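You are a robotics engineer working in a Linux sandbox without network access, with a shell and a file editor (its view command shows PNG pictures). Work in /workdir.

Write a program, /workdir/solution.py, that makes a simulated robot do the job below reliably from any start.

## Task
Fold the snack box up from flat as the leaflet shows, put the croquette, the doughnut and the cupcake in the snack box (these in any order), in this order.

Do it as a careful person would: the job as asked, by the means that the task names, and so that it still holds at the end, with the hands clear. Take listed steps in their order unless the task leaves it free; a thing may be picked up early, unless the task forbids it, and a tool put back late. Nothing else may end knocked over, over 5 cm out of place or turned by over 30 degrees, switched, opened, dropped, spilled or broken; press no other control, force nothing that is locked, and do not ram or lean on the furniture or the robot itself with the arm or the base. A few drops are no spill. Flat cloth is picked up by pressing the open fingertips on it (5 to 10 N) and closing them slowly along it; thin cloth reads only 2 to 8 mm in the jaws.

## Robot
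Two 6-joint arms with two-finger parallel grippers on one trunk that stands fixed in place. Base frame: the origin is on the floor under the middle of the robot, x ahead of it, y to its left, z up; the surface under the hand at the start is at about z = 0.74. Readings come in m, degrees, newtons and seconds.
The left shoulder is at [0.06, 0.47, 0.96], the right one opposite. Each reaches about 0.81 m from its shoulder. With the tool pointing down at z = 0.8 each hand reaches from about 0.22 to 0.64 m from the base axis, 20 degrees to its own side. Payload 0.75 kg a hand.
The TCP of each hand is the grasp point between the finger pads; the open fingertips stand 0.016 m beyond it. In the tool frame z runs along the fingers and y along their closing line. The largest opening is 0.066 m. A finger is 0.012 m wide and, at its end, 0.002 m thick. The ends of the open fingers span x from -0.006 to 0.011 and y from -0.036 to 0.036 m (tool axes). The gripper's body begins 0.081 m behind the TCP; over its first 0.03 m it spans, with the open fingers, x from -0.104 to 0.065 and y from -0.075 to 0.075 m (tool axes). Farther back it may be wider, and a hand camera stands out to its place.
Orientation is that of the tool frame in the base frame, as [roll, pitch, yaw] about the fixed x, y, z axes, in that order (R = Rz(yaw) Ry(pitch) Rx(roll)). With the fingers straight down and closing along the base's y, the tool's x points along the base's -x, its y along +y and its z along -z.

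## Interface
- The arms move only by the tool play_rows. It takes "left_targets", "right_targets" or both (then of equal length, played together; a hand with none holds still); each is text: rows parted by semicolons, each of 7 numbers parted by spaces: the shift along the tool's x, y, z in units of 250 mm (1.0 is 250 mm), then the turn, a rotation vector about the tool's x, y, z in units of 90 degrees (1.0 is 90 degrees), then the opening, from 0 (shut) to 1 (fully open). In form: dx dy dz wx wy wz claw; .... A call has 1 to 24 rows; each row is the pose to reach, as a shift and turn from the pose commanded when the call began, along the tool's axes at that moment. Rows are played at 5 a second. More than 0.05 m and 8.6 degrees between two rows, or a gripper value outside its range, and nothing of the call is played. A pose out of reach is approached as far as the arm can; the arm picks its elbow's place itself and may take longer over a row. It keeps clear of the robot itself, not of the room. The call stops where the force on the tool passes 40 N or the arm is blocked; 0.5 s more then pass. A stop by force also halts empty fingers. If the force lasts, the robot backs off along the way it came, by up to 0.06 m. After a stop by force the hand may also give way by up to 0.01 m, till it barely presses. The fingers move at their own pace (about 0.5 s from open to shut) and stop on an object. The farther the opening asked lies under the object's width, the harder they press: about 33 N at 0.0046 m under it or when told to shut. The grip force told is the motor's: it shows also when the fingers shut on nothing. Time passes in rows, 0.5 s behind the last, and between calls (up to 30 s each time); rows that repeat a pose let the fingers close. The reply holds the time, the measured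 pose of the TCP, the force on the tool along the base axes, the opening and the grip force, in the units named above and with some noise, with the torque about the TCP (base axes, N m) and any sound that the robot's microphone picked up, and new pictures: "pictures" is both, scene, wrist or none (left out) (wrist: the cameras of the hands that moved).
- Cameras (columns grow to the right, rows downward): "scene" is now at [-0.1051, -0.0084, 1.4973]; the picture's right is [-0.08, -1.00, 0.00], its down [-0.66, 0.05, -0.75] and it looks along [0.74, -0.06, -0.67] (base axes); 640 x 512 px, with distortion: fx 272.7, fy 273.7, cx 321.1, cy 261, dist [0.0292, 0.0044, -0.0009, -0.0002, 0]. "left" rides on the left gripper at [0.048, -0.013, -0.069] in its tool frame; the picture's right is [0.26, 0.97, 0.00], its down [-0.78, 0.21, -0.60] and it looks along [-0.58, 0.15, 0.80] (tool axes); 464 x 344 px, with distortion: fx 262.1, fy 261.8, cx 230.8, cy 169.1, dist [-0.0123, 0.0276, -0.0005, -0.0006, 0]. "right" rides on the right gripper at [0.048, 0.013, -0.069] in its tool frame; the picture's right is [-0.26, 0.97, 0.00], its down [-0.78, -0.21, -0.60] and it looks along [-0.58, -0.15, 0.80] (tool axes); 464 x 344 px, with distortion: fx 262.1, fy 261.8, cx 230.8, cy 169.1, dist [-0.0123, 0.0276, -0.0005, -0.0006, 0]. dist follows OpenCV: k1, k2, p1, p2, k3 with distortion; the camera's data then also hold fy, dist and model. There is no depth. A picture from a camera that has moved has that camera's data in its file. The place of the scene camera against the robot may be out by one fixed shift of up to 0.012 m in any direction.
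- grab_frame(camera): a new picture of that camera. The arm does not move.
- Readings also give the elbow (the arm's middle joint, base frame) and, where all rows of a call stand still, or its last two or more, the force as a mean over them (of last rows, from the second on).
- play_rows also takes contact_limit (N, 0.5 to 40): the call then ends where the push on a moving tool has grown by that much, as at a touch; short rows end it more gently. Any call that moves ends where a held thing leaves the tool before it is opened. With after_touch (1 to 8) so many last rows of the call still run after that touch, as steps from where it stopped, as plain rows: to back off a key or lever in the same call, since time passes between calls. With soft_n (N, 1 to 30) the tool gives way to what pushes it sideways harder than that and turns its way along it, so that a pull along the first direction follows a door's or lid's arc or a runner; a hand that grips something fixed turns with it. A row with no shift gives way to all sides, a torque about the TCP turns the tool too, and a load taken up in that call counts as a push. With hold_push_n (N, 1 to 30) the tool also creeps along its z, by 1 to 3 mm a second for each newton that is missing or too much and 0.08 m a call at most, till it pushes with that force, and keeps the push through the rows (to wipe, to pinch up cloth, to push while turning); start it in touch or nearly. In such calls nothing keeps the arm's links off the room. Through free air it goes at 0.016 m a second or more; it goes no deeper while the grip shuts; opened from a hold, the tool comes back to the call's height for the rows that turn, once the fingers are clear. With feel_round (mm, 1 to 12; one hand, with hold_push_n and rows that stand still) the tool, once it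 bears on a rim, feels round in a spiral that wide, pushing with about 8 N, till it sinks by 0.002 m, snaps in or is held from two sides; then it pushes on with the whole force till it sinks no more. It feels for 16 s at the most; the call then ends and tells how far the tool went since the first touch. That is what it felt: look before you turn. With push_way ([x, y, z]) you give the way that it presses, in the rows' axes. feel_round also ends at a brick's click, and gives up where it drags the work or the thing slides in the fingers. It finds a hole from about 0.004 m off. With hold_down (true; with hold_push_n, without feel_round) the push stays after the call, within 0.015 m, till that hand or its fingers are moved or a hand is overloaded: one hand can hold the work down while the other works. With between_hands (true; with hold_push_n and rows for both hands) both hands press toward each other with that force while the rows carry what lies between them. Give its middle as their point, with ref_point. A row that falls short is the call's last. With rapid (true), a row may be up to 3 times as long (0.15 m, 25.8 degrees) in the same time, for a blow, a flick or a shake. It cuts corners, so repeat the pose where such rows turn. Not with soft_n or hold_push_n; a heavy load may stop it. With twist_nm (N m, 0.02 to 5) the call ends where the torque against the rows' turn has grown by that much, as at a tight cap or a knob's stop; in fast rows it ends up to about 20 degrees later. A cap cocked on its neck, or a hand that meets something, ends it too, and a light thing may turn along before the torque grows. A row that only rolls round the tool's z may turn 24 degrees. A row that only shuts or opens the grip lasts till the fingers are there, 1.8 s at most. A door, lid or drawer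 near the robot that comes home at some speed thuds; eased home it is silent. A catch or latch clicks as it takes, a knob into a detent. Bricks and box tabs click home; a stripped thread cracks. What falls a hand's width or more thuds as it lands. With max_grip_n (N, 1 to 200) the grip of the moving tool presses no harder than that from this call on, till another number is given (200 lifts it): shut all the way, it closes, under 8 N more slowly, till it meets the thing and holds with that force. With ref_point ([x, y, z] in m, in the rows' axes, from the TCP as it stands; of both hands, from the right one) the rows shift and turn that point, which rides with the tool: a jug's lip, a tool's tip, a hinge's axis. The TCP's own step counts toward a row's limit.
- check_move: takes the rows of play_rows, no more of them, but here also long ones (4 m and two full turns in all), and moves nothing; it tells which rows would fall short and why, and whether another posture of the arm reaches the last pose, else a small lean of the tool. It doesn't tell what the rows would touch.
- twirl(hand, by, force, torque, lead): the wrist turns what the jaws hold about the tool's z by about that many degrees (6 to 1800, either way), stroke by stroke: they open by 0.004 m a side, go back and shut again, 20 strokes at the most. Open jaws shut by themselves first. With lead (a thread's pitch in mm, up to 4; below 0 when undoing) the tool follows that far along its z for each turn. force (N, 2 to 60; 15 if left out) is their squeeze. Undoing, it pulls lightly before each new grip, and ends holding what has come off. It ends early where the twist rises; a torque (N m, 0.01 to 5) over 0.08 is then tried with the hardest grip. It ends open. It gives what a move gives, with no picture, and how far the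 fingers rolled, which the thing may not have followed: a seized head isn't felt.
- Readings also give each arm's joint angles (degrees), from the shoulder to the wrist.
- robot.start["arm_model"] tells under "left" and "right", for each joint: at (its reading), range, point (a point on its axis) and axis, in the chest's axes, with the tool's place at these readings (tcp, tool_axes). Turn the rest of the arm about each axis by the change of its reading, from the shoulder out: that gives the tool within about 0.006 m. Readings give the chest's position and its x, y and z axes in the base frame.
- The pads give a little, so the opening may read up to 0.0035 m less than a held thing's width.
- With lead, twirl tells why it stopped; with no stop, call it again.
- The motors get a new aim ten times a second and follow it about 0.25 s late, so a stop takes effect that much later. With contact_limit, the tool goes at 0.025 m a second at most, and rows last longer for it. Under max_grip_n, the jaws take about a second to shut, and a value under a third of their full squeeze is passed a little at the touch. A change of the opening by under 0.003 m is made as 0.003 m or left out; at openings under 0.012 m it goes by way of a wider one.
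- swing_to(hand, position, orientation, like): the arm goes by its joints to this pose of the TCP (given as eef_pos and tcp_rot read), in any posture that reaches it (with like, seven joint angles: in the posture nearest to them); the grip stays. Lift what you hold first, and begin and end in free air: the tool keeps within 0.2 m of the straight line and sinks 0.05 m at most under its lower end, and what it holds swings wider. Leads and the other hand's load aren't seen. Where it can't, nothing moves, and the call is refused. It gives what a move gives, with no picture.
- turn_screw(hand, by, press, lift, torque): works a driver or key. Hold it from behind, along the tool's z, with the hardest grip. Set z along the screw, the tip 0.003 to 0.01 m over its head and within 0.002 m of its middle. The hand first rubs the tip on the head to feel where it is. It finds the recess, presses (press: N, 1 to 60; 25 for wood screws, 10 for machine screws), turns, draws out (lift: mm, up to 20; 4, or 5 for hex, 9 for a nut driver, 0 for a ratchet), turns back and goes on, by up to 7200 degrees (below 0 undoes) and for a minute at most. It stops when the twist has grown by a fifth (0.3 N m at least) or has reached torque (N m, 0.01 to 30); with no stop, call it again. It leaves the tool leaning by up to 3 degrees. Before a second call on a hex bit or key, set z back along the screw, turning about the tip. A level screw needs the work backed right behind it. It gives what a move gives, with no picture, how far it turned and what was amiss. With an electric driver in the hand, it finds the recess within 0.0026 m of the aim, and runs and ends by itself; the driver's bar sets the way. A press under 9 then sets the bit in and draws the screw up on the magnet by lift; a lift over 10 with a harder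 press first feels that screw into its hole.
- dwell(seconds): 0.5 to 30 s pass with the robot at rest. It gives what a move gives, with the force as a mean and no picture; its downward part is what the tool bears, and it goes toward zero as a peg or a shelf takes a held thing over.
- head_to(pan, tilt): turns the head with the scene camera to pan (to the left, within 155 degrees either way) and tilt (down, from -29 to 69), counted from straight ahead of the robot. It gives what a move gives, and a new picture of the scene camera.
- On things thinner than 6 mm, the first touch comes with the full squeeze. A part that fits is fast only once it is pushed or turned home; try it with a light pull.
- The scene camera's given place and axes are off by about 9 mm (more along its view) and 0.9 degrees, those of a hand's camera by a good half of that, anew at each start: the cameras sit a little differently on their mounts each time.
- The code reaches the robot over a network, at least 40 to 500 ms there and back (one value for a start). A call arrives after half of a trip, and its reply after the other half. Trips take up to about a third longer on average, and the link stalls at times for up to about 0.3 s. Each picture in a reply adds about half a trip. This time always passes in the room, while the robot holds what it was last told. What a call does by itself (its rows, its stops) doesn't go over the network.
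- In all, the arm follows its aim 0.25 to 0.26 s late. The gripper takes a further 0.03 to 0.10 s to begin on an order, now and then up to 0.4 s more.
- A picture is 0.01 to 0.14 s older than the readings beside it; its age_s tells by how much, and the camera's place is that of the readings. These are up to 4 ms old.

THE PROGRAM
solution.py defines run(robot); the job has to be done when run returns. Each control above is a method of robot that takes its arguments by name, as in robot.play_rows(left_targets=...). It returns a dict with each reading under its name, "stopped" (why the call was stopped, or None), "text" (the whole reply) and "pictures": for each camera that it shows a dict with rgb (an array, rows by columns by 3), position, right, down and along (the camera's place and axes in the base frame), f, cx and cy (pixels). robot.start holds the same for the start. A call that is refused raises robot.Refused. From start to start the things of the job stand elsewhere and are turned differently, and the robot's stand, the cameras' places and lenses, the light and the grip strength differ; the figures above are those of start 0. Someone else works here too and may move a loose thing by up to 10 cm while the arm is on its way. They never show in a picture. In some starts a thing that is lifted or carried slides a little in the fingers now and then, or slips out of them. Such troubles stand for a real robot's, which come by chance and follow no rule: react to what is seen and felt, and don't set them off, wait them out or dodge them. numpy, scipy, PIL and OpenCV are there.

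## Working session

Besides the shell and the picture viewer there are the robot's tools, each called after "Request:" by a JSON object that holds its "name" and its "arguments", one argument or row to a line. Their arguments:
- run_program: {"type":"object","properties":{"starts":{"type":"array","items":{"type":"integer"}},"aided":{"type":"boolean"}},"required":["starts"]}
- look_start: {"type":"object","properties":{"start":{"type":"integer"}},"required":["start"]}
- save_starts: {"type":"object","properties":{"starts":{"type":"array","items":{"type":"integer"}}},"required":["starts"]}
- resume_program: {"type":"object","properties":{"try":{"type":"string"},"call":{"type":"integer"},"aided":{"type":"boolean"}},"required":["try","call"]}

Start 0 reads:
time: 0.0
left_eef_pos: [0.2797, 0.0742, 1.0748]
left_tcp_rot: [178.8, -0.7, 179.7]
left_force: [-0.2, 0.3, -0.6]
left_wrist_torque: [-0.03, -0.01, -0.02]
left_opening: 0.066
left_grip_force: 0.2
left_joint angles: [60.9, 20.9, 0.0, 58.5, 0.1, 102.0, 60.6]
left_elbow: [0.139, 0.3279, 1.2189]
right_eef_pos: [0.3472, -0.2316, 1.0576]
right_tcp_rot: [-179.3, -0.9, -179.9]
right_force: [0.2, -1.2, 0.1]
right_wrist_torque: [-0.02, -0.04, -0.01]
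right_opening: 0.066
right_grip_force: 0.1
right_joint angles: [39.6, 3.5, 0.0, 86.2, 0.1, 91.5, 39.5]
right_elbow: [0.1199, -0.4208, 1.2561]
chest position: [-0.0002, 0.0, 0.96]
chest axes: [[1.0, -0.0004, 0.0], [0.0004, 1.0, 0.0], [0.0, 0.0, 1.0]]
head pan, tilt: [-4.7, 41.7]
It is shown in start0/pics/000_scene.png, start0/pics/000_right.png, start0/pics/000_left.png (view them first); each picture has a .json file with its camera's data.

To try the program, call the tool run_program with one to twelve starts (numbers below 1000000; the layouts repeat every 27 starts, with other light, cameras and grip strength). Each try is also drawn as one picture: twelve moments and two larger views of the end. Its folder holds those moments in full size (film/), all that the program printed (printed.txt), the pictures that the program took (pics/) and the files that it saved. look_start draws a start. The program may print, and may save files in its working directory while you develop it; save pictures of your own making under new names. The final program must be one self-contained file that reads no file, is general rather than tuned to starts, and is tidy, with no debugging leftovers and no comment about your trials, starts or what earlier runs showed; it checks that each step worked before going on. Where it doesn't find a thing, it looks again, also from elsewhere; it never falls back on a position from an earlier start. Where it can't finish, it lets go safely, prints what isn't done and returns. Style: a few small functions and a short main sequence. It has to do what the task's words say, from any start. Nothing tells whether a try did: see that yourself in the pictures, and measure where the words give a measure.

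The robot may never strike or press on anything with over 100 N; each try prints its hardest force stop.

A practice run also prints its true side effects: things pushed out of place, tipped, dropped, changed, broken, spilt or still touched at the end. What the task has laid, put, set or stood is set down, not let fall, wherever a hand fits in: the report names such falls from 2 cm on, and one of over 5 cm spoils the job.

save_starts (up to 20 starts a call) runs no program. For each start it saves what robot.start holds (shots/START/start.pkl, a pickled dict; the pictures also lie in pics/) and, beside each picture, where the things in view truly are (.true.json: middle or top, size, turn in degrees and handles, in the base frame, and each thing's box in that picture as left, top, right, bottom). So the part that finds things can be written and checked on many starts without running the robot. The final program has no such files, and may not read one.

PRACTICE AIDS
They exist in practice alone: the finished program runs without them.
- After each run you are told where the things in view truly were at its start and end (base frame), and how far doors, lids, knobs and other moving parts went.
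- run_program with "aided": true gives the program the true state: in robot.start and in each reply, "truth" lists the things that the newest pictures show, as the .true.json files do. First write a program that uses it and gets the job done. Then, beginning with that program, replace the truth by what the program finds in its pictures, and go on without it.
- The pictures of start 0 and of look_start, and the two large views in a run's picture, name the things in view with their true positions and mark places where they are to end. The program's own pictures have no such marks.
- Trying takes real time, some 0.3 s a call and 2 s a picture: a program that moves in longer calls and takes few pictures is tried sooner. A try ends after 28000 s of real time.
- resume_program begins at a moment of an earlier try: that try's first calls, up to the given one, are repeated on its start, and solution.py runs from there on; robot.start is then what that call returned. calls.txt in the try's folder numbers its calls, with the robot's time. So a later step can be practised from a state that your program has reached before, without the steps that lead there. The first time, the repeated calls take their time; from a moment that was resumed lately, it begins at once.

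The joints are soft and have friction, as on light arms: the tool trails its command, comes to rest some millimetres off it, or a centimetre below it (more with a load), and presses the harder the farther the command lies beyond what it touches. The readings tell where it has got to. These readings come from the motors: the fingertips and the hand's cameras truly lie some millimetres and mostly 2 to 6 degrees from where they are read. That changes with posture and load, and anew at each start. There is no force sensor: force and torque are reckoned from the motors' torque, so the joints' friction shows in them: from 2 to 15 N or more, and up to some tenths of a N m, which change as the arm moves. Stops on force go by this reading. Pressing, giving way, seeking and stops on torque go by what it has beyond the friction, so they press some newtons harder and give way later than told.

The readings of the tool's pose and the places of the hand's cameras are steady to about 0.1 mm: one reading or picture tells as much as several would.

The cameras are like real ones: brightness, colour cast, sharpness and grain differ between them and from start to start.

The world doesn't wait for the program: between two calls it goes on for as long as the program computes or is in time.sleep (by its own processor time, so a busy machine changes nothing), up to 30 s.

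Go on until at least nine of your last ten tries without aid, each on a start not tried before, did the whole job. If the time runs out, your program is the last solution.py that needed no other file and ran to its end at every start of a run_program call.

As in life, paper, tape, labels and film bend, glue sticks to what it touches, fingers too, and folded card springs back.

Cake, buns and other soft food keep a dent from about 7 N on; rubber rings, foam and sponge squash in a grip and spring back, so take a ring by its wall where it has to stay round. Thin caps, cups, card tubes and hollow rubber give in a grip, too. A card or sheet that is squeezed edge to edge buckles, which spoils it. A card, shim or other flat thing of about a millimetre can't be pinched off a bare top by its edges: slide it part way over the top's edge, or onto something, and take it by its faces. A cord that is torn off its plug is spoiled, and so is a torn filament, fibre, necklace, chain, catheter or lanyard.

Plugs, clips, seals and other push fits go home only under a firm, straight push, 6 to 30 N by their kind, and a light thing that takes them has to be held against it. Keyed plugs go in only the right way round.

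```bash
cd /workdir; ls -laR . | head -50; cat start0/pics/*.json; nproc; free -g; python3 -V
```

```text
.:
total 16
drwxr-xr-x  4 agent agent 4096 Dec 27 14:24 .
drwxr-xr-x 22 root  root  4096 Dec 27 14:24 ..
drwxr-xr-x  2 agent agent 4096 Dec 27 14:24 pics
drwxr-xr-x  3 agent agent 4096 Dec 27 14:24 start0

./pics:
total 8
drwxr-xr-x 2 agent agent 4096 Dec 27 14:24 .
drwxr-xr-x 4 agent agent 4096 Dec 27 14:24 ..

./start0:
total 12
drwxr-xr-x 3 agent agent 4096 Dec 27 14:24 .
drwxr-xr-x 4 agent agent 4096 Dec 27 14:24 ..
drwxr-xr-x 2 agent agent 4096 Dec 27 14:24 pics

./start0/pics:
total 892
drwxr-xr-x 2 agent agent   4096 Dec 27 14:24 .
drwxr-xr-x 3 agent agent   4096 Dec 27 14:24 ..
-rw-r--r-- 1 agent agent    275 Jan  1  1970 000_left.json
-rw-r--r-- 1 agent agent 250164 Jan  1  1970 000_left.png
-rw-r--r-- 1 agent agent    280 Jan  1  1970 000_right.json
-rw-r--r-- 1 agent agent 215869 Jan  1  1970 000_right.png
-rw-r--r-- 1 agent agent    280 Jan  1  1970 000_scene.json
-rw-r--r-- 1 agent agent 421683 Jan  1  1970 000_scene.png
{"position": [0.2339, 0.0603, 1.1434], "right": [-0.2513, 0.9676, 0.0238], "down": [0.783, 0.1888, 0.5926], "along": [0.569, 0.1676, -0.8051], "f": 262.1, "cx": 230.8, "cy": 169.1, "fy": 261.8, "dist": [-0.0123, 0.0276, -0.0005, -0.0006, 0], "model": "radial", "age_s": 0.04}{"position": [0.3005, -0.2185, 1.1274], "right": [0.254, 0.9671, -0.0141], "down": [0.7848, -0.1976, 0.5874], "along": [0.5653, -0.1604, -0.8091], "f": 262.1, "cx": 230.8, "cy": 169.1, "fy": 261.8, "dist": [-0.0123, 0.0276, -0.0005, -0.0006, 0], "model": "radial", "age_s": 0.034}{"position": [-0.1051, -0.0084, 1.4973], "right": [-0.0824, -0.9966, 0.0], "down": [-0.6633, 0.0548, -0.7464], "along": [0.7438, -0.0615, -0.6655], "f": 272.7, "cx": 321.1, "cy": 261.0, "fy":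 273.7, "dist": [0.0292, 0.0044, -0.0009, -0.0002, 0], "model": "radial", "age_s": 0.033}2
               total        used        free      shared  buff/cache   available
Mem:               3           0           3           0           0           3
Swap:              0           0           0
Python 3.13.15
```

View /workdir/start0/pics/000_scene.png

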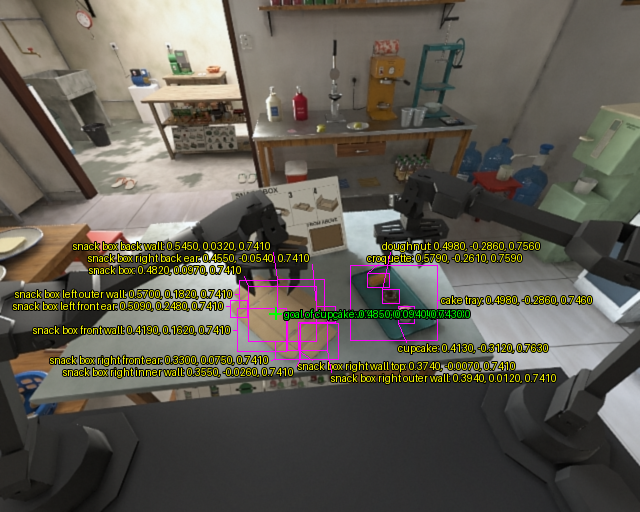

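View /workdir/start0/pics/000_right.png

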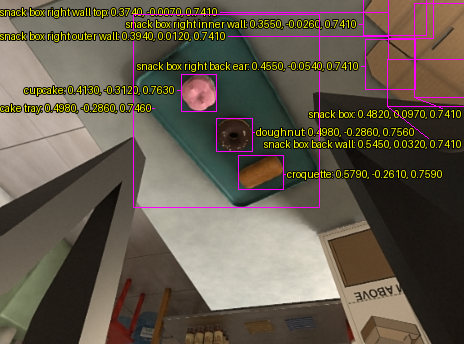

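View /workdir/start0/pics/000_left.png

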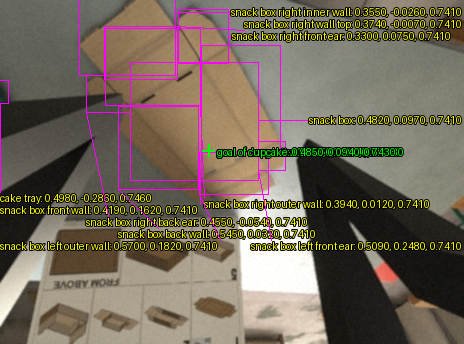

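Request:
{"name": "save_starts", "arguments": {
  "starts": [0,1,2,3,4,5,6,7,8,9,10,11,12,13,14,15,16,17,18,19]
}}

```text
shots/0: start.pkl, pics/000_scene.true.json, pics/000_right.true.json, pics/000_left.true.json
shots/1: start.pkl, pics/000_scene.true.json, pics/000_right.true.json, pics/000_left.true.json
shots/2: start.pkl, pics/000_scene.true.json, pics/000_right.true.json, pics/000_left.true.json
shots/3: start.pkl, pics/000_scene.true.json, pics/000_right.true.json, pics/000_left.true.json
shots/4: start.pkl, pics/000_scene.true.json, pics/000_right.true.json, pics/000_left.true.json
shots/5: start.pkl, pics/000_scene.true.json, pics/000_right.true.json, pics/000_left.true.json
shots/6: start.pkl, pics/000_scene.true.json, pics/000_right.true.json, pics/000_left.true.json
shots/7: start.pkl, pics/000_scene.true.json, pics/000_right.true.json, pics/000_left.true.json
shots/8: start.pkl, pics/000_scene.true.json, pics/000_right.true.json, pics/000_left.true.json
shots/9: start.pkl, pics/000_scene.true.json, pics/000_right.true.json, pics/000_left.true.json
shots/10: start.pkl, pics/000_scene.true.json, pics/000_right.true.json, pics/000_left.true.json
shots/11: start.pkl, pics/000_scene.true.json, pics/000_right.true.json, pics/000_left.true.json
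shots/12: start.pkl, pics/000_scene.true.json, pics/000_right.true.json, pics/000_left.true.json
shots/13: start.pkl, pics/000_scene.true.json, pics/000_right.true.json, pics/000_left.true.json
shots/14: start.pkl, pics/000_scene.true.json, pics/000_right.true.json, pics/000_left.true.json
shots/15: start.pkl, pics/000_scene.true.json, pics/000_right.true.json, pics/000_left.true.json
shots/16: start.pkl, pics/000_scene.true.json, pics/000_right.true.json, pics/000_left.true.json
shots/17: start.pkl, pics/000_scene.true.json, pics/000_right.true.json, pics/000_left.true.json
shots/18: start.pkl, pics/000_scene.true.json, pics/000_right.true.json, pics/000_left.true.json
shots/19: start.pkl, pics/000_scene.true.json, pics/000_right.true.json, pics/000_left.true.json
```

```bash
cd /workdir; ls -R shots/0; cat shots/0/pics/000_scene.true.json; echo; python3 -c "
import pickle
d=pickle.load(open('shots/0/start.pkl','rb'))
for k,v in d.items():
    if k=='pictures':
        for c,p in v.items(): print(c,{a:(b if a!='rgb' else b.shape) for a,b in p.items()})
    else: print(k,':',v)
"; pip list 2>/dev/null
```

```text
shots/0:
pics
start.pkl

shots/0/pics:
000_left.json
000_left.png
000_left.true.json
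000_right.json
000_right.png
000_right.true.json
000_scene.json
000_scene.png
000_scene.true.json
{"time_s": 0.0, "things": [{"name": "snack box", "centre": [0.482, 0.097, 0.741], "size": [0.196, 0.133, 0.003], "yaw": -136.0, "tilt": 0, "foot_top_z": [0.74, 0.743], "box": [248, 286, 316, 341]}, {"name": "croquette", "centre": [0.579, -0.261, 0.759], "size": [0.078, 0.036, 0.03], "yaw": -73.0, "tilt": 0, "foot_top_z": [0.744, 0.774], "box": [367, 273, 389, 287]}, {"name": "snack box inside", "top": [0.485, 0.094, 0.743], "size": [0.152, 0.106], "yaw": -136.0}, {"name": "doughnut", "centre": [0.498, -0.286, 0.756], "size": [0.057, 0.054, 0.024], "yaw": -73.0, "tilt": 0, "foot_top_z": [0.744, 0.768], "box": [382, 289, 399, 303]}, {"name": "cupcake", "centre": [0.413, -0.312, 0.763], "size": [0.048, 0.048, 0.039], "yaw": -73.0, "tilt": 0, "foot_top_z": [0.744, 0.783], "box": [398, 306, 414, 323]}, {"name": "snack box right front ear", "centre": [0.33, 0.075, 0.741], "handles": [[0.315, 0.054, 0.741]], "moves": "turns", "axis": [-0.7, 0.72, 0.0], "pivot": [0.35, 0.097, 0.741], "now": 0.0, "shut_open": [90.0, 0.0], "box": [275, 341, 299, 359]}, {"name": "snack box right wall top", "centre": [0.374, -0.007, 0.741], "moves": "turns", "axis": [-0.7, 0.72, 0.0], "pivot": [0.377, -0.005, 0.741], "now": 0.0, "shut_open": [90.0, 0.0], "box": [298, 322, 327, 350]}, {"name": "snack box right inner wall", "centre": [0.355, -0.026, 0.741], "handles": [[0.344, -0.037, 0.741]], "moves": "turns", "axis": [-0.7, 0.72, 0.0], "pivot": [0.372, -0.009, 0.741], "now": 0.0, "shut_open": [90.0, 0.0], "box": [300, 323, 338, 359]}, {"name": "cake tray", "centre": [0.498, -0.286, 0.746], "size": [0.18, 0.3, 0.013], "yaw": -73.0, "tilt": 0, "foot_top_z": [0.74, 0.753], "box": [350, 265, 437, 340]}, {"name":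 "snack box right outer wall", "centre": [0.394, 0.012, 0.741], "moves": "turns", "axis": [-0.7, 0.72, 0.0], "pivot": [0.411, 0.029, 0.741], "now": 0.0, "shut_open": [90.0, 0.0], "box": [287, 314, 327, 350]}, {"name": "snack box front wall", "centre": [0.419, 0.162, 0.741], "moves": "turns", "axis": [0.72, 0.7, 0.0], "pivot": [0.436, 0.145, 0.741], "now": 0.0, "shut_open": [90.0, 0.0], "box": [237, 308, 286, 351]}, {"name": "snack box right back ear", "centre": [0.455, -0.054, 0.741], "handles": [[0.434, -0.068, 0.741]], "moves": "turns", "axis": [-0.7, 0.72, 0.0], "pivot": [0.477, -0.035, 0.741], "now": 0.0, "shut_open": [90.0, 0.0], "box": [316, 306, 335, 322]}, {"name": "snack box back wall", "centre": [0.545, 0.032, 0.741], "moves": "turns", "axis": [-0.72, -0.7, 0.0], "pivot": [0.528, 0.049, 0.741], "now": 0.0, "shut_open": [90.0, 0.0], "box": [277, 279, 324, 314]}, {"name": "snack box left front ear", "centre": [0.509, 0.248, 0.741], "handles": [[0.53, 0.262, 0.741]], "moves": "turns", "axis": [0.7, -0.72, 0.0], "pivot": [0.487, 0.229, 0.741], "now": 0.0, "shut_open": [90.0, 0.0], "box": [230, 300, 247, 317]}, {"name": "snack box left outer wall", "centre": [0.57, 0.182, 0.741], "moves": "turns", "axis": [0.7, -0.72, 0.0], "pivot": [0.552, 0.165, 0.741], "now": 0.0, "shut_open": [90.0, 0.0], "box": [239, 280, 277, 308]}]}
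stopped : None
text : time: 0.0
left_eef_pos: [0.2797, 0.0742, 1.0748]
left_tcp_rot: [178.8, -0.7, 179.7]
left_force: [-0.2, 0.3, -0.6]
left_wrist_torque: [-0.03, -0.01, -0.02]
left_opening: 0.066
left_grip_force: 0.2
left_joint angles: [60.9, 20.9, 0.0, 58.5, 0.1, 102.0, 60.6]
left_elbow: [0.139, 0.3279, 1.2189]
right_eef_pos: [0.3472, -0.2316, 1.0576]
right_tcp_rot: [-179.3, -0.9, -179.9]
right_force: [0.2, -1.2, 0.1]
right_wrist_torque: [-0.02, -0.04, -0.01]
right_opening: 0.066
right_grip_force: 0.1
right_joint angles: [39.6, 3.5, 0.0, 86.2, 0.1, 91.5, 39.5]
right_elbow: [0.1199, -0.4208, 1.2561]
chest position: [-0.0002, 0.0, 0.96]
chest axes: [[1.0, -0.0004, 0.0], [0.0004, 1.0, 0.0], [0.0, 0.0, 1.0]]
head pan, tilt: [-4.7, 41.7]
time : 0.0
left_eef_pos : [0.2797, 0.0742, 1.0748]
left_tcp_rot : [178.8, -0.7, 179.7]
left_force : [-0.2, 0.3, -0.6]
left_wrist_torque : [-0.03, -0.01, -0.02]
left_opening : 0.066
left_grip_force : 0.2
left_joint angles : [60.9, 20.9, 0.0, 58.5, 0.1, 102.0, 60.6]
left_elbow : [0.139, 0.3279, 1.2189]
right_eef_pos : [0.3472, -0.2316, 1.0576]
right_tcp_rot : [-179.3, -0.9, -179.9]
right_force : [0.2, -1.2, 0.1]
right_wrist_torque : [-0.02, -0.04, -0.01]
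right_opening : 0.066
right_grip_force : 0.1
right_joint angles : [39.6, 3.5, 0.0, 86.2, 0.1, 91.5, 39.5]
right_elbow : [0.1199, -0.4208, 1.2561]
chest position : [-0.0002, 0.0, 0.96]
chest axes : [[1.0, -0.0004, 0.0], [0.0004, 1.0, 0.0], [0.0, 0.0, 1.0]]
head pan, tilt : [-4.7, 41.7]
scene {'position': array([-0.1051, -0.0084,  1.4973]), 'right': array([-0.0824, -0.9966,  0.    ]), 'down': array([-0.6633,  0.0548, -0.7464]), 'along': array([ 0.7438, -0.0615, -0.6655]), 'f': 272.7, 'cx': 321.1, 'cy': 261.0, 'fy': 273.7, 'dist': array([ 0.0292,  0.0044, -0.0009, -0.0002,  0.    ]), 'model': 'radial', 'age_s': 0.033, 'rgb': (512, 640, 3)}
right {'position': array([ 0.3005, -0.2185,  1.1274]), 'right': array([ 0.254 ,  0.9671, -0.0141]), 'down': array([ 0.7848, -0.1976,  0.5874]), 'along': array([ 0.5653, -0.1604, -0.8091]), 'f': 262.1, 'cx': 230.8, 'cy': 169.1, 'fy': 261.8, 'dist': array([-0.0123,  0.0276, -0.0005, -0.0006,  0.    ]), 'model': 'radial', 'age_s': 0.034, 'rgb': (344, 464, 3)}
left {'position': array([0.2339, 0.0603, 1.1434]), 'right': array([-0.2513,  0.9676,  0.0238]), 'down': array([0.783 , 0.1888, 0.5926]), 'along': array([ 0.569 ,  0.1676, -0.8051]), 'f': 262.1, 'cx': 230.8, 'cy': 169.1, 'fy': 261.8, 'dist': array([-0.0123,  0.0276, -0.0005, -0.0006,  0.    ]), 'model': 'radial', 'age_s': 0.04, 'rgb': (344, 464, 3)}
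arm_model : {'left': {'at': [60.94, 20.86, 0.0, 58.55, 0.07, 101.97, 60.64], 'range': [[-175.0, 175.0], [-104.0, 70.0], [0.0, 0.0], [2.0, 178.0], [-175.0, 175.0], [-105.0, 126.0], [-175.0, 175.0]], 'point': [[0.06, 0.47, -0.048], [0.06, 0.47, 0.0], [0.06, 0.47, 0.0], [0.1389, 0.328, 0.2591], [0.2344, 0.1561, 0.2959], [0.2822, 0.0702, 0.3143], [0.2808, 0.0724, 0.2096]], 'axis': [[0.0, 0.0, -1.0], [0.8741, 0.4858, 0.0], [0.0, 0.0, 0.0], [0.8741, 0.4858, 0.0], [-0.4775, 0.8592, -0.1838], [0.8742, 0.4855, -0.0013], [0.0128, -0.0205, 0.9997]], 'slides': [False, False, False, False, False, False, False], 'tcp': [0.2797, 0.0743, 0.1146], 'tool_axes': [[-0.9999, 0.0046, 0.0121], [0.0048, 0.9998, 0.0204], [-0.012, 0.0205, -0.9997]]}, 'right': {'at': [39.64, 3.46, 0.0, 86.25, 0.06, 91.47, 39.48], 'range': [[-175.0, 175.0], [-104.0, 70.0], [0.0, 0.0], [2.0, 178.0], [-175.0, 175.0], [-105.0, 126.0], [-175.0, 175.0]], 'point': [[0.06, -0.47, -0.0481], [0.06, -0.47, 0.0], [0.06, -0.47, 0.0], [0.1197, -0.4205, 0.2959], [0.2737, -0.2929, 0.2969], [0.3507, -0.2291, 0.2974], [0.349, -0.2304, 0.1927]], 'axis': [[0.0, 0.0, 1.0], [-0.638, 0.7701, 0.0], [0.0, 0.0, 0.0], [-0.638, 0.7701, 0.0], [0.77, 0.638, 0.0051], [-0.638, 0.77, 0.0011], [-0.0165, -0.0122, -0.9998]], 'slides': [False, False, False, False, False, False, False], 'tcp': [0.3475, -0.2316, 0.0977], 'tool_axes': [[-0.9999, -0.0019, 0.0157], [-0.0021, 0.9999, -0.0122], [-0.0157, -0.0122, -0.9998]]}}
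```

Request:
{"name": "save_starts", "arguments": {
  "starts": [20,21,22,23,24,25,26]
}}

```text
shots/20: start.pkl, pics/000_scene.true.json, pics/000_right.true.json, pics/000_left.true.json
shots/21: start.pkl, pics/000_scene.true.json, pics/000_right.true.json, pics/000_left.true.json
shots/22: start.pkl, pics/000_scene.true.json, pics/000_right.true.json, pics/000_left.true.json
shots/23: start.pkl, pics/000_scene.true.json, pics/000_right.true.json, pics/000_left.true.json
shots/24: start.pkl, pics/000_scene.true.json, pics/000_right.true.json, pics/000_left.true.json
shots/25: start.pkl, pics/000_scene.true.json, pics/000_right.true.json, pics/000_left.true.json
shots/26: start.pkl, pics/000_scene.true.json, pics/000_right.true.json, pics/000_left.true.json
```

```bash
cd /workdir; mkdir -p v; cat > tools_v.py <<'E'
import cv2, numpy as np, sys
def montage(files, cols, out, crop=None, scale=1, labels=None):
    ims=[]
    for i,f in enumerate(files):
        im=cv2.imread(f) if isinstance(f,str) else f
        if crop: im=im[crop[1]:crop[3],crop[0]:crop[2]]
        im=cv2.resize(im,None,fx=scale,fy=scale,interpolation=cv2.INTER_CUBIC if scale>=1 else cv2.INTER_AREA)
        if labels: cv2.putText(im,str(labels[i]),(3,14),0,0.5,(0,255,255),1)
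        ims.append(im)
    h=max(i.shape[0] for i in ims); w=max(i.shape[1] for i in ims)
    rows=(len(ims)+cols-1)//cols
    M=np.zeros((rows*h,cols*w,3),np.uint8)
    for i,im in enumerate(ims):
        M[(i//cols)*h:(i//cols)*h+im.shape[0],(i%cols)*w:(i%cols)*w+im.shape[1]]=im
    cv2.imwrite(out,M)
E
python3 -c "
from tools_v import *
montage([f'shots/{i}/pics/000_scene.png' for i in range(12)],3,'v/a.png',crop=(130,150,520,410),scale=1.4,labels=range(12))
montage([f'shots/0/pics/000_left.png',f'shots/0/pics/000_right.png'],2,'v/b.png',scale=2)
"
python3 - <<'E'
import json,pickle
for i in range(27):
    T={}
    for c in ['scene','left','right']:
        for t in json.load(open(f'/workdir/shots/{i}/pics/000_{c}.true.json'))['things']: T[t['name']]=t
    d=pickle.load(open(f'/workdir/shots/{i}/start.pkl','rb'))
    print(i,[(n[:9],T[n].get('centre',T[n].get('top')),T[n]['size'],T[n]['yaw']) for n in ['snack box','snack box inside','cake tray'] if n in T])
    print('    ',[(n,T[n]['centre'],T[n]['size'],T[n]['yaw']) for n in T if not n.startswith('snack') and n!='cake tray'])
E
```

```text
0 [('snack box', [0.482, 0.097, 0.741], [0.196, 0.133, 0.003], -136.0), ('snack box', [0.485, 0.094, 0.743], [0.152, 0.106], -136.0), ('cake tray', [0.498, -0.286, 0.746], [0.18, 0.3, 0.013], -73.0)]
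     [('croquette', [0.579, -0.261, 0.759], [0.078, 0.036, 0.03], -73.0), ('doughnut', [0.498, -0.286, 0.756], [0.057, 0.054, 0.024], -73.0), ('cupcake', [0.413, -0.312, 0.763], [0.048, 0.048, 0.039], -73.0)]
1 [('snack box', [0.386, 0.157, 0.741], [0.196, 0.133, 0.003], -69.0), ('snack box', [0.39, 0.158, 0.743], [0.152, 0.106], -69.0), ('cake tray', [0.388, -0.167, 0.746], [0.18, 0.3, 0.013], -86.0)]
     [('croquette', [0.473, -0.162, 0.759], [0.078, 0.036, 0.03], -86.0), ('doughnut', [0.388, -0.167, 0.756], [0.057, 0.054, 0.024], -86.0), ('cupcake', [0.3, -0.174, 0.763], [0.048, 0.048, 0.039], -86.0)]
2 [('snack box', [0.42, 0.098, 0.741], [0.196, 0.133, 0.003], -82.0), ('snack box', [0.424, 0.099, 0.743], [0.152, 0.106], -82.0)]
     [('croquette', [0.436, -0.241, 0.759], [0.078, 0.036, 0.03], 42.0), ('doughnut', [0.493, -0.305, 0.756], [0.057, 0.054, 0.024], 42.0), ('cupcake', [0.551, -0.371, 0.763], [0.048, 0.048, 0.039], 42.0)]
3 [('snack box', [0.355, 0.102, 0.741], [0.196, 0.133, 0.003], 69.0), ('snack box', [0.351, 0.103, 0.743], [0.152, 0.106], 69.0), ('cake tray', [0.4, -0.419, 0.746], [0.18, 0.3, 0.013], -43.0)]
     [('croquette', [0.459, -0.357, 0.759], [0.078, 0.036, 0.03], -43.0), ('doughnut', [0.4, -0.419, 0.756], [0.057, 0.054, 0.024], -43.0), ('cupcake', [0.34, -0.483, 0.763], [0.048, 0.048, 0.039], -43.0)]
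4 [('snack box', [0.435, 0.036, 0.741], [0.196, 0.133, 0.003], 133.0), ('snack box', [0.432, 0.033, 0.743], [0.152, 0.106], 133.0), ('cake tray', [0.419, -0.397, 0.746], [0.18, 0.3, 0.013], -82.0)]
     [('croquette', [0.503, -0.386, 0.759], [0.078, 0.036, 0.03], -82.0), ('doughnut', [0.419, -0.397, 0.756], [0.057, 0.054, 0.024], -82.0), ('cupcake', [0.331, -0.408, 0.763], [0.048, 0.048, 0.039], -82.0)]
5 [('snack box', [0.481, 0.195, 0.741], [0.196, 0.133, 0.003], -94.0), ('snack box', [0.485, 0.195, 0.743], [0.152, 0.106], -94.0), ('cake tray', [0.499, -0.202, 0.746], [0.18, 0.3, 0.013], -33.0)]
     [('croquette', [0.545, -0.131, 0.759], [0.078, 0.036, 0.03], -33.0), ('doughnut', [0.499, -0.202, 0.756], [0.057, 0.054, 0.024], -33.0), ('cupcake', [0.451, -0.276, 0.763], [0.048, 0.048, 0.039], -33.0)]
6 [('snack box', [0.392, 0.104, 0.741], [0.196, 0.133, 0.003], -93.0), ('snack box', [0.396, 0.104, 0.743], [0.152, 0.106], -93.0), ('cake tray', [0.407, -0.285, 0.746], [0.18, 0.3, 0.013], -103.0)]
     [('croquette', [0.49, -0.304, 0.759], [0.078, 0.036, 0.03], -103.0), ('doughnut', [0.407, -0.285, 0.756], [0.057, 0.054, 0.024], -103.0), ('cupcake', [0.321, -0.265, 0.763], [0.048, 0.048, 0.039], -103.0)]
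7 [('snack box', [0.327, 0.101, 0.741], [0.196, 0.133, 0.003], -131.0), ('snack box', [0.33, 0.098, 0.743], [0.152, 0.106], -131.0), ('cake tray', [0.448, -0.281, 0.746], [0.18, 0.3, 0.013], 59.0)]
     [('croquette', [0.375, -0.237, 0.759], [0.078, 0.036, 0.03], 59.0), ('doughnut', [0.448, -0.281, 0.756], [0.057, 0.054, 0.024], 59.0), ('cupcake', [0.523, -0.327, 0.763], [0.048, 0.048, 0.039], 59.0)]
8 [('snack box', [0.378, 0.18, 0.741], [0.196, 0.133, 0.003], -109.0), ('snack box', [0.382, 0.179, 0.743], [0.152, 0.106], -109.0)]
     [('croquette', [0.311, -0.274, 0.759], [0.078, 0.036, 0.03], 96.0), ('doughnut', [0.396, -0.265, 0.756], [0.057, 0.054, 0.024], 96.0), ('cupcake', [0.483, -0.255, 0.763], [0.048, 0.048, 0.039], 96.0)]
9 [('snack box', [0.413, 0.252, 0.741], [0.196, 0.133, 0.003], 72.0), ('snack box', [0.409, 0.253, 0.743], [0.152, 0.106], 72.0)]
     [('croquette', [0.596, -0.232, 0.759], [0.078, 0.036, 0.03], -74.0), ('doughnut', [0.514, -0.255, 0.756], [0.057, 0.054, 0.024], -74.0), ('cupcake', [0.429, -0.279, 0.763], [0.048, 0.048, 0.039], -74.0)]
10 [('snack box', [0.435, 0.247, 0.741], [0.196, 0.133, 0.003], -80.0), ('snack box', [0.439, 0.248, 0.743], [0.152, 0.106], -80.0), ('cake tray', [0.398, -0.145, 0.746], [0.18, 0.3, 0.013], -66.0)]
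     [('croquette', [0.476, -0.111, 0.759], [0.078, 0.036, 0.03], -66.0), ('doughnut', [0.398, -0.145, 0.756], [0.057, 0.054, 0.024], -66.0), ('cupcake', [0.318, -0.181, 0.763], [0.048, 0.048, 0.039], -66.0)]
11 [('snack box', [0.377, 0.148, 0.741], [0.196, 0.133, 0.003], -56.0), ('snack box', [0.38, 0.15, 0.743], [0.152, 0.106], -56.0), ('cake tray', [0.464, -0.283, 0.746], [0.18, 0.3, 0.013], -63.0)]
     [('croquette', [0.54, -0.245, 0.759], [0.078, 0.036, 0.03], -63.0), ('doughnut', [0.464, -0.283, 0.756], [0.057, 0.054, 0.024], -63.0), ('cupcake', [0.385, -0.323, 0.763], [0.048, 0.048, 0.039], -63.0)]
12 [('snack box', [0.386, 0.219, 0.741], [0.196, 0.133, 0.003], 126.0), ('snack box', [0.383, 0.217, 0.743], [0.152, 0.106], 126.0), ('cake tray', [0.53, -0.209, 0.746], [0.18, 0.3, 0.013], 43.0)]
     [('croquette', [0.472, -0.147, 0.759], [0.078, 0.036, 0.03], 43.0), ('doughnut', [0.53, -0.209, 0.756], [0.057, 0.054, 0.024], 43.0), ('cupcake', [0.59, -0.274, 0.763], [0.048, 0.048, 0.039], 43.0)]
13 [('snack box', [0.371, 0.14, 0.741], [0.196, 0.133, 0.003], 82.0), ('snack box', [0.367, 0.14, 0.743], [0.152, 0.106], 82.0), ('cake tray', [0.348, -0.304, 0.746], [0.18, 0.3, 0.013], -24.0)]
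     [('croquette', [0.382, -0.226, 0.759], [0.078, 0.036, 0.03], -24.0), ('doughnut', [0.348, -0.304, 0.756], [0.057, 0.054, 0.024], -24.0), ('cupcake', [0.313, -0.385, 0.763], [0.048, 0.048, 0.039], -24.0)]
14 [('snack box', [0.412, 0.004, 0.741], [0.196, 0.133, 0.003], -131.0), ('snack box', [0.415, 0.001, 0.743], [0.152, 0.106], -131.0), ('cake tray', [0.443, -0.325, 0.746], [0.18, 0.3, 0.013], -81.0)]
     [('croquette', [0.527, -0.312, 0.759], [0.078, 0.036, 0.03], -81.0), ('doughnut', [0.443, -0.325, 0.756], [0.057, 0.054, 0.024], -81.0), ('cupcake', [0.356, -0.339, 0.763], [0.048, 0.048, 0.039], -81.0)]
15 [('snack box', [0.344, 0.155, 0.741], [0.196, 0.133, 0.003], -142.0), ('snack box', [0.347, 0.151, 0.743], [0.152, 0.106], -142.0), ('cake tray', [0.467, -0.243, 0.746], [0.18, 0.3, 0.013], 69.0)]
     [('croquette', [0.388, -0.213, 0.759], [0.078, 0.036, 0.03], 69.0), ('doughnut', [0.467, -0.243, 0.756], [0.057, 0.054, 0.024], 69.0), ('cupcake', [0.549, -0.274, 0.763], [0.048, 0.048, 0.039], 69.0)]
16 [('snack box', [0.371, 0.198, 0.741], [0.196, 0.133, 0.003], 84.0), ('snack box', [0.367, 0.199, 0.743], [0.152, 0.106], 84.0), ('cake tray', [0.46, -0.247, 0.746], [0.18, 0.3, 0.013], 78.0)]
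     [('croquette', [0.377, -0.23, 0.759], [0.078, 0.036, 0.03], 78.0), ('doughnut', [0.46, -0.247, 0.756], [0.057, 0.054, 0.024], 78.0), ('cupcake', [0.546, -0.265, 0.763], [0.048, 0.048, 0.039], 78.0)]
17 [('snack box', [0.484, 0.116, 0.741], [0.196, 0.133, 0.003], -87.0), ('snack box', [0.488, 0.116, 0.743], [0.152, 0.106], -87.0), ('cake tray', [0.452, -0.208, 0.746], [0.18, 0.3, 0.013], 84.0)]
     [('croquette', [0.368, -0.198, 0.759], [0.078, 0.036, 0.03], 84.0), ('doughnut', [0.452, -0.208, 0.756], [0.057, 0.054, 0.024], 84.0), ('cupcake', [0.54, -0.218, 0.763], [0.048, 0.048, 0.039], 84.0)]
18 [('snack box', [0.419, 0.167, 0.741], [0.196, 0.133, 0.003], 84.0), ('snack box', [0.415, 0.168, 0.743], [0.152, 0.106], 84.0), ('cake tray', [0.506, -0.227, 0.746], [0.18, 0.3, 0.013], 173.0)]
     [('croquette', [0.496, -0.311, 0.759], [0.078, 0.036, 0.03], 173.0), ('doughnut', [0.506, -0.227, 0.756], [0.057, 0.054, 0.024], 173.0), ('cupcake', [0.516, -0.14, 0.763], [0.048, 0.048, 0.039], 173.0)]
19 [('snack box', [0.494, 0.197, 0.741], [0.196, 0.133, 0.003], -80.0), ('snack box', [0.498, 0.198, 0.743], [0.152, 0.106], -80.0), ('cake tray', [0.501, -0.258, 0.746], [0.18, 0.3, 0.013], 33.0)]
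     [('croquette', [0.455, -0.187, 0.759], [0.078, 0.036, 0.03], 33.0), ('doughnut', [0.501, -0.258, 0.756], [0.057, 0.054, 0.024], 33.0), ('cupcake', [0.549, -0.332, 0.763], [0.048, 0.048, 0.039], 33.0)]
20 [('snack box', [0.471, 0.186, 0.741], [0.196, 0.133, 0.003], -76.0), ('snack box', [0.475, 0.187, 0.743], [0.152, 0.106], -76.0), ('cake tray', [0.533, -0.287, 0.746], [0.18, 0.3, 0.013], -170.0)]
     [('croquette', [0.548, -0.37, 0.759], [0.078, 0.036, 0.03], -170.0), ('doughnut', [0.533, -0.287, 0.756], [0.057, 0.054, 0.024], -170.0), ('cupcake', [0.517, -0.2, 0.763], [0.048, 0.048, 0.039], -170.0)]
21 [('snack box', [0.321, 0.117, 0.741], [0.196, 0.133, 0.003], 101.0), ('snack box', [0.318, 0.116, 0.743], [0.152, 0.106], 101.0), ('cake tray', [0.346, -0.305, 0.746], [0.18, 0.3, 0.013], 146.0)]
     [('croquette', [0.298, -0.375, 0.759], [0.078, 0.036, 0.03], 146.0), ('doughnut', [0.346, -0.305, 0.756], [0.057, 0.054, 0.024], 146.0), ('cupcake', [0.396, -0.233, 0.763], [0.048, 0.048, 0.039], 146.0)]
22 [('snack box', [0.453, 0.175, 0.741], [0.196, 0.133, 0.003], 97.0), ('snack box', [0.449, 0.174, 0.743], [0.152, 0.106], 97.0), ('cake tray', [0.479, -0.31, 0.746], [0.18, 0.3, 0.013], 144.0)]
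     [('croquette', [0.428, -0.378, 0.759], [0.078, 0.036, 0.03], 144.0), ('doughnut', [0.479, -0.31, 0.756], [0.057, 0.054, 0.024], 144.0), ('cupcake', [0.531, -0.239, 0.763], [0.048, 0.048, 0.039], 144.0)]
23 [('snack box', [0.42, 0.091, 0.741], [0.196, 0.133, 0.003], -50.0), ('snack box', [0.423, 0.094, 0.743], [0.152, 0.106], -50.0)]
     [('croquette', [0.521, -0.26, 0.759], [0.078, 0.036, 0.03], 100.0), ('doughnut', [0.605, -0.245, 0.756], [0.057, 0.054, 0.024], 100.0), ('cupcake', [0.691, -0.231, 0.763], [0.048, 0.048, 0.039], 100.0)]
24 [('snack box', [0.353, 0.184, 0.741], [0.196, 0.133, 0.003], -140.0), ('snack box', [0.356, 0.181, 0.743], [0.152, 0.106], -140.0), ('cake tray', [0.364, -0.282, 0.746], [0.18, 0.3, 0.013], -20.0)]
     [('croquette', [0.393, -0.202, 0.759], [0.078, 0.036, 0.03], -20.0), ('doughnut', [0.364, -0.282, 0.756], [0.057, 0.054, 0.024], -20.0), ('cupcake', [0.334, -0.365, 0.763], [0.048, 0.048, 0.039], -20.0)]
25 [('snack box', [0.375, 0.037, 0.741], [0.196, 0.133, 0.003], -108.0), ('snack box', [0.379, 0.036, 0.743], [0.152, 0.106], -108.0), ('cake tray', [0.357, -0.365, 0.746], [0.18, 0.3, 0.013], -164.0)]
     [('croquette', [0.38, -0.447, 0.759], [0.078, 0.036, 0.03], -164.0), ('doughnut', [0.357, -0.365, 0.756], [0.057, 0.054, 0.024], -164.0), ('cupcake', [0.334, -0.281, 0.763], [0.048, 0.048, 0.039], -164.0)]
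26 [('snack box', [0.445, 0.152, 0.741], [0.196, 0.133, 0.003], 80.0), ('snack box', [0.441, 0.153, 0.743], [0.152, 0.106], 80.0)]
     [('croquette', [0.403, -0.337, 0.759], [0.078, 0.036, 0.03], 81.0), ('doughnut', [0.487, -0.35, 0.756], [0.057, 0.054, 0.024], 81.0), ('cupcake', [0.573, -0.364, 0.763], [0.048, 0.048, 0.039], 81.0)]
```

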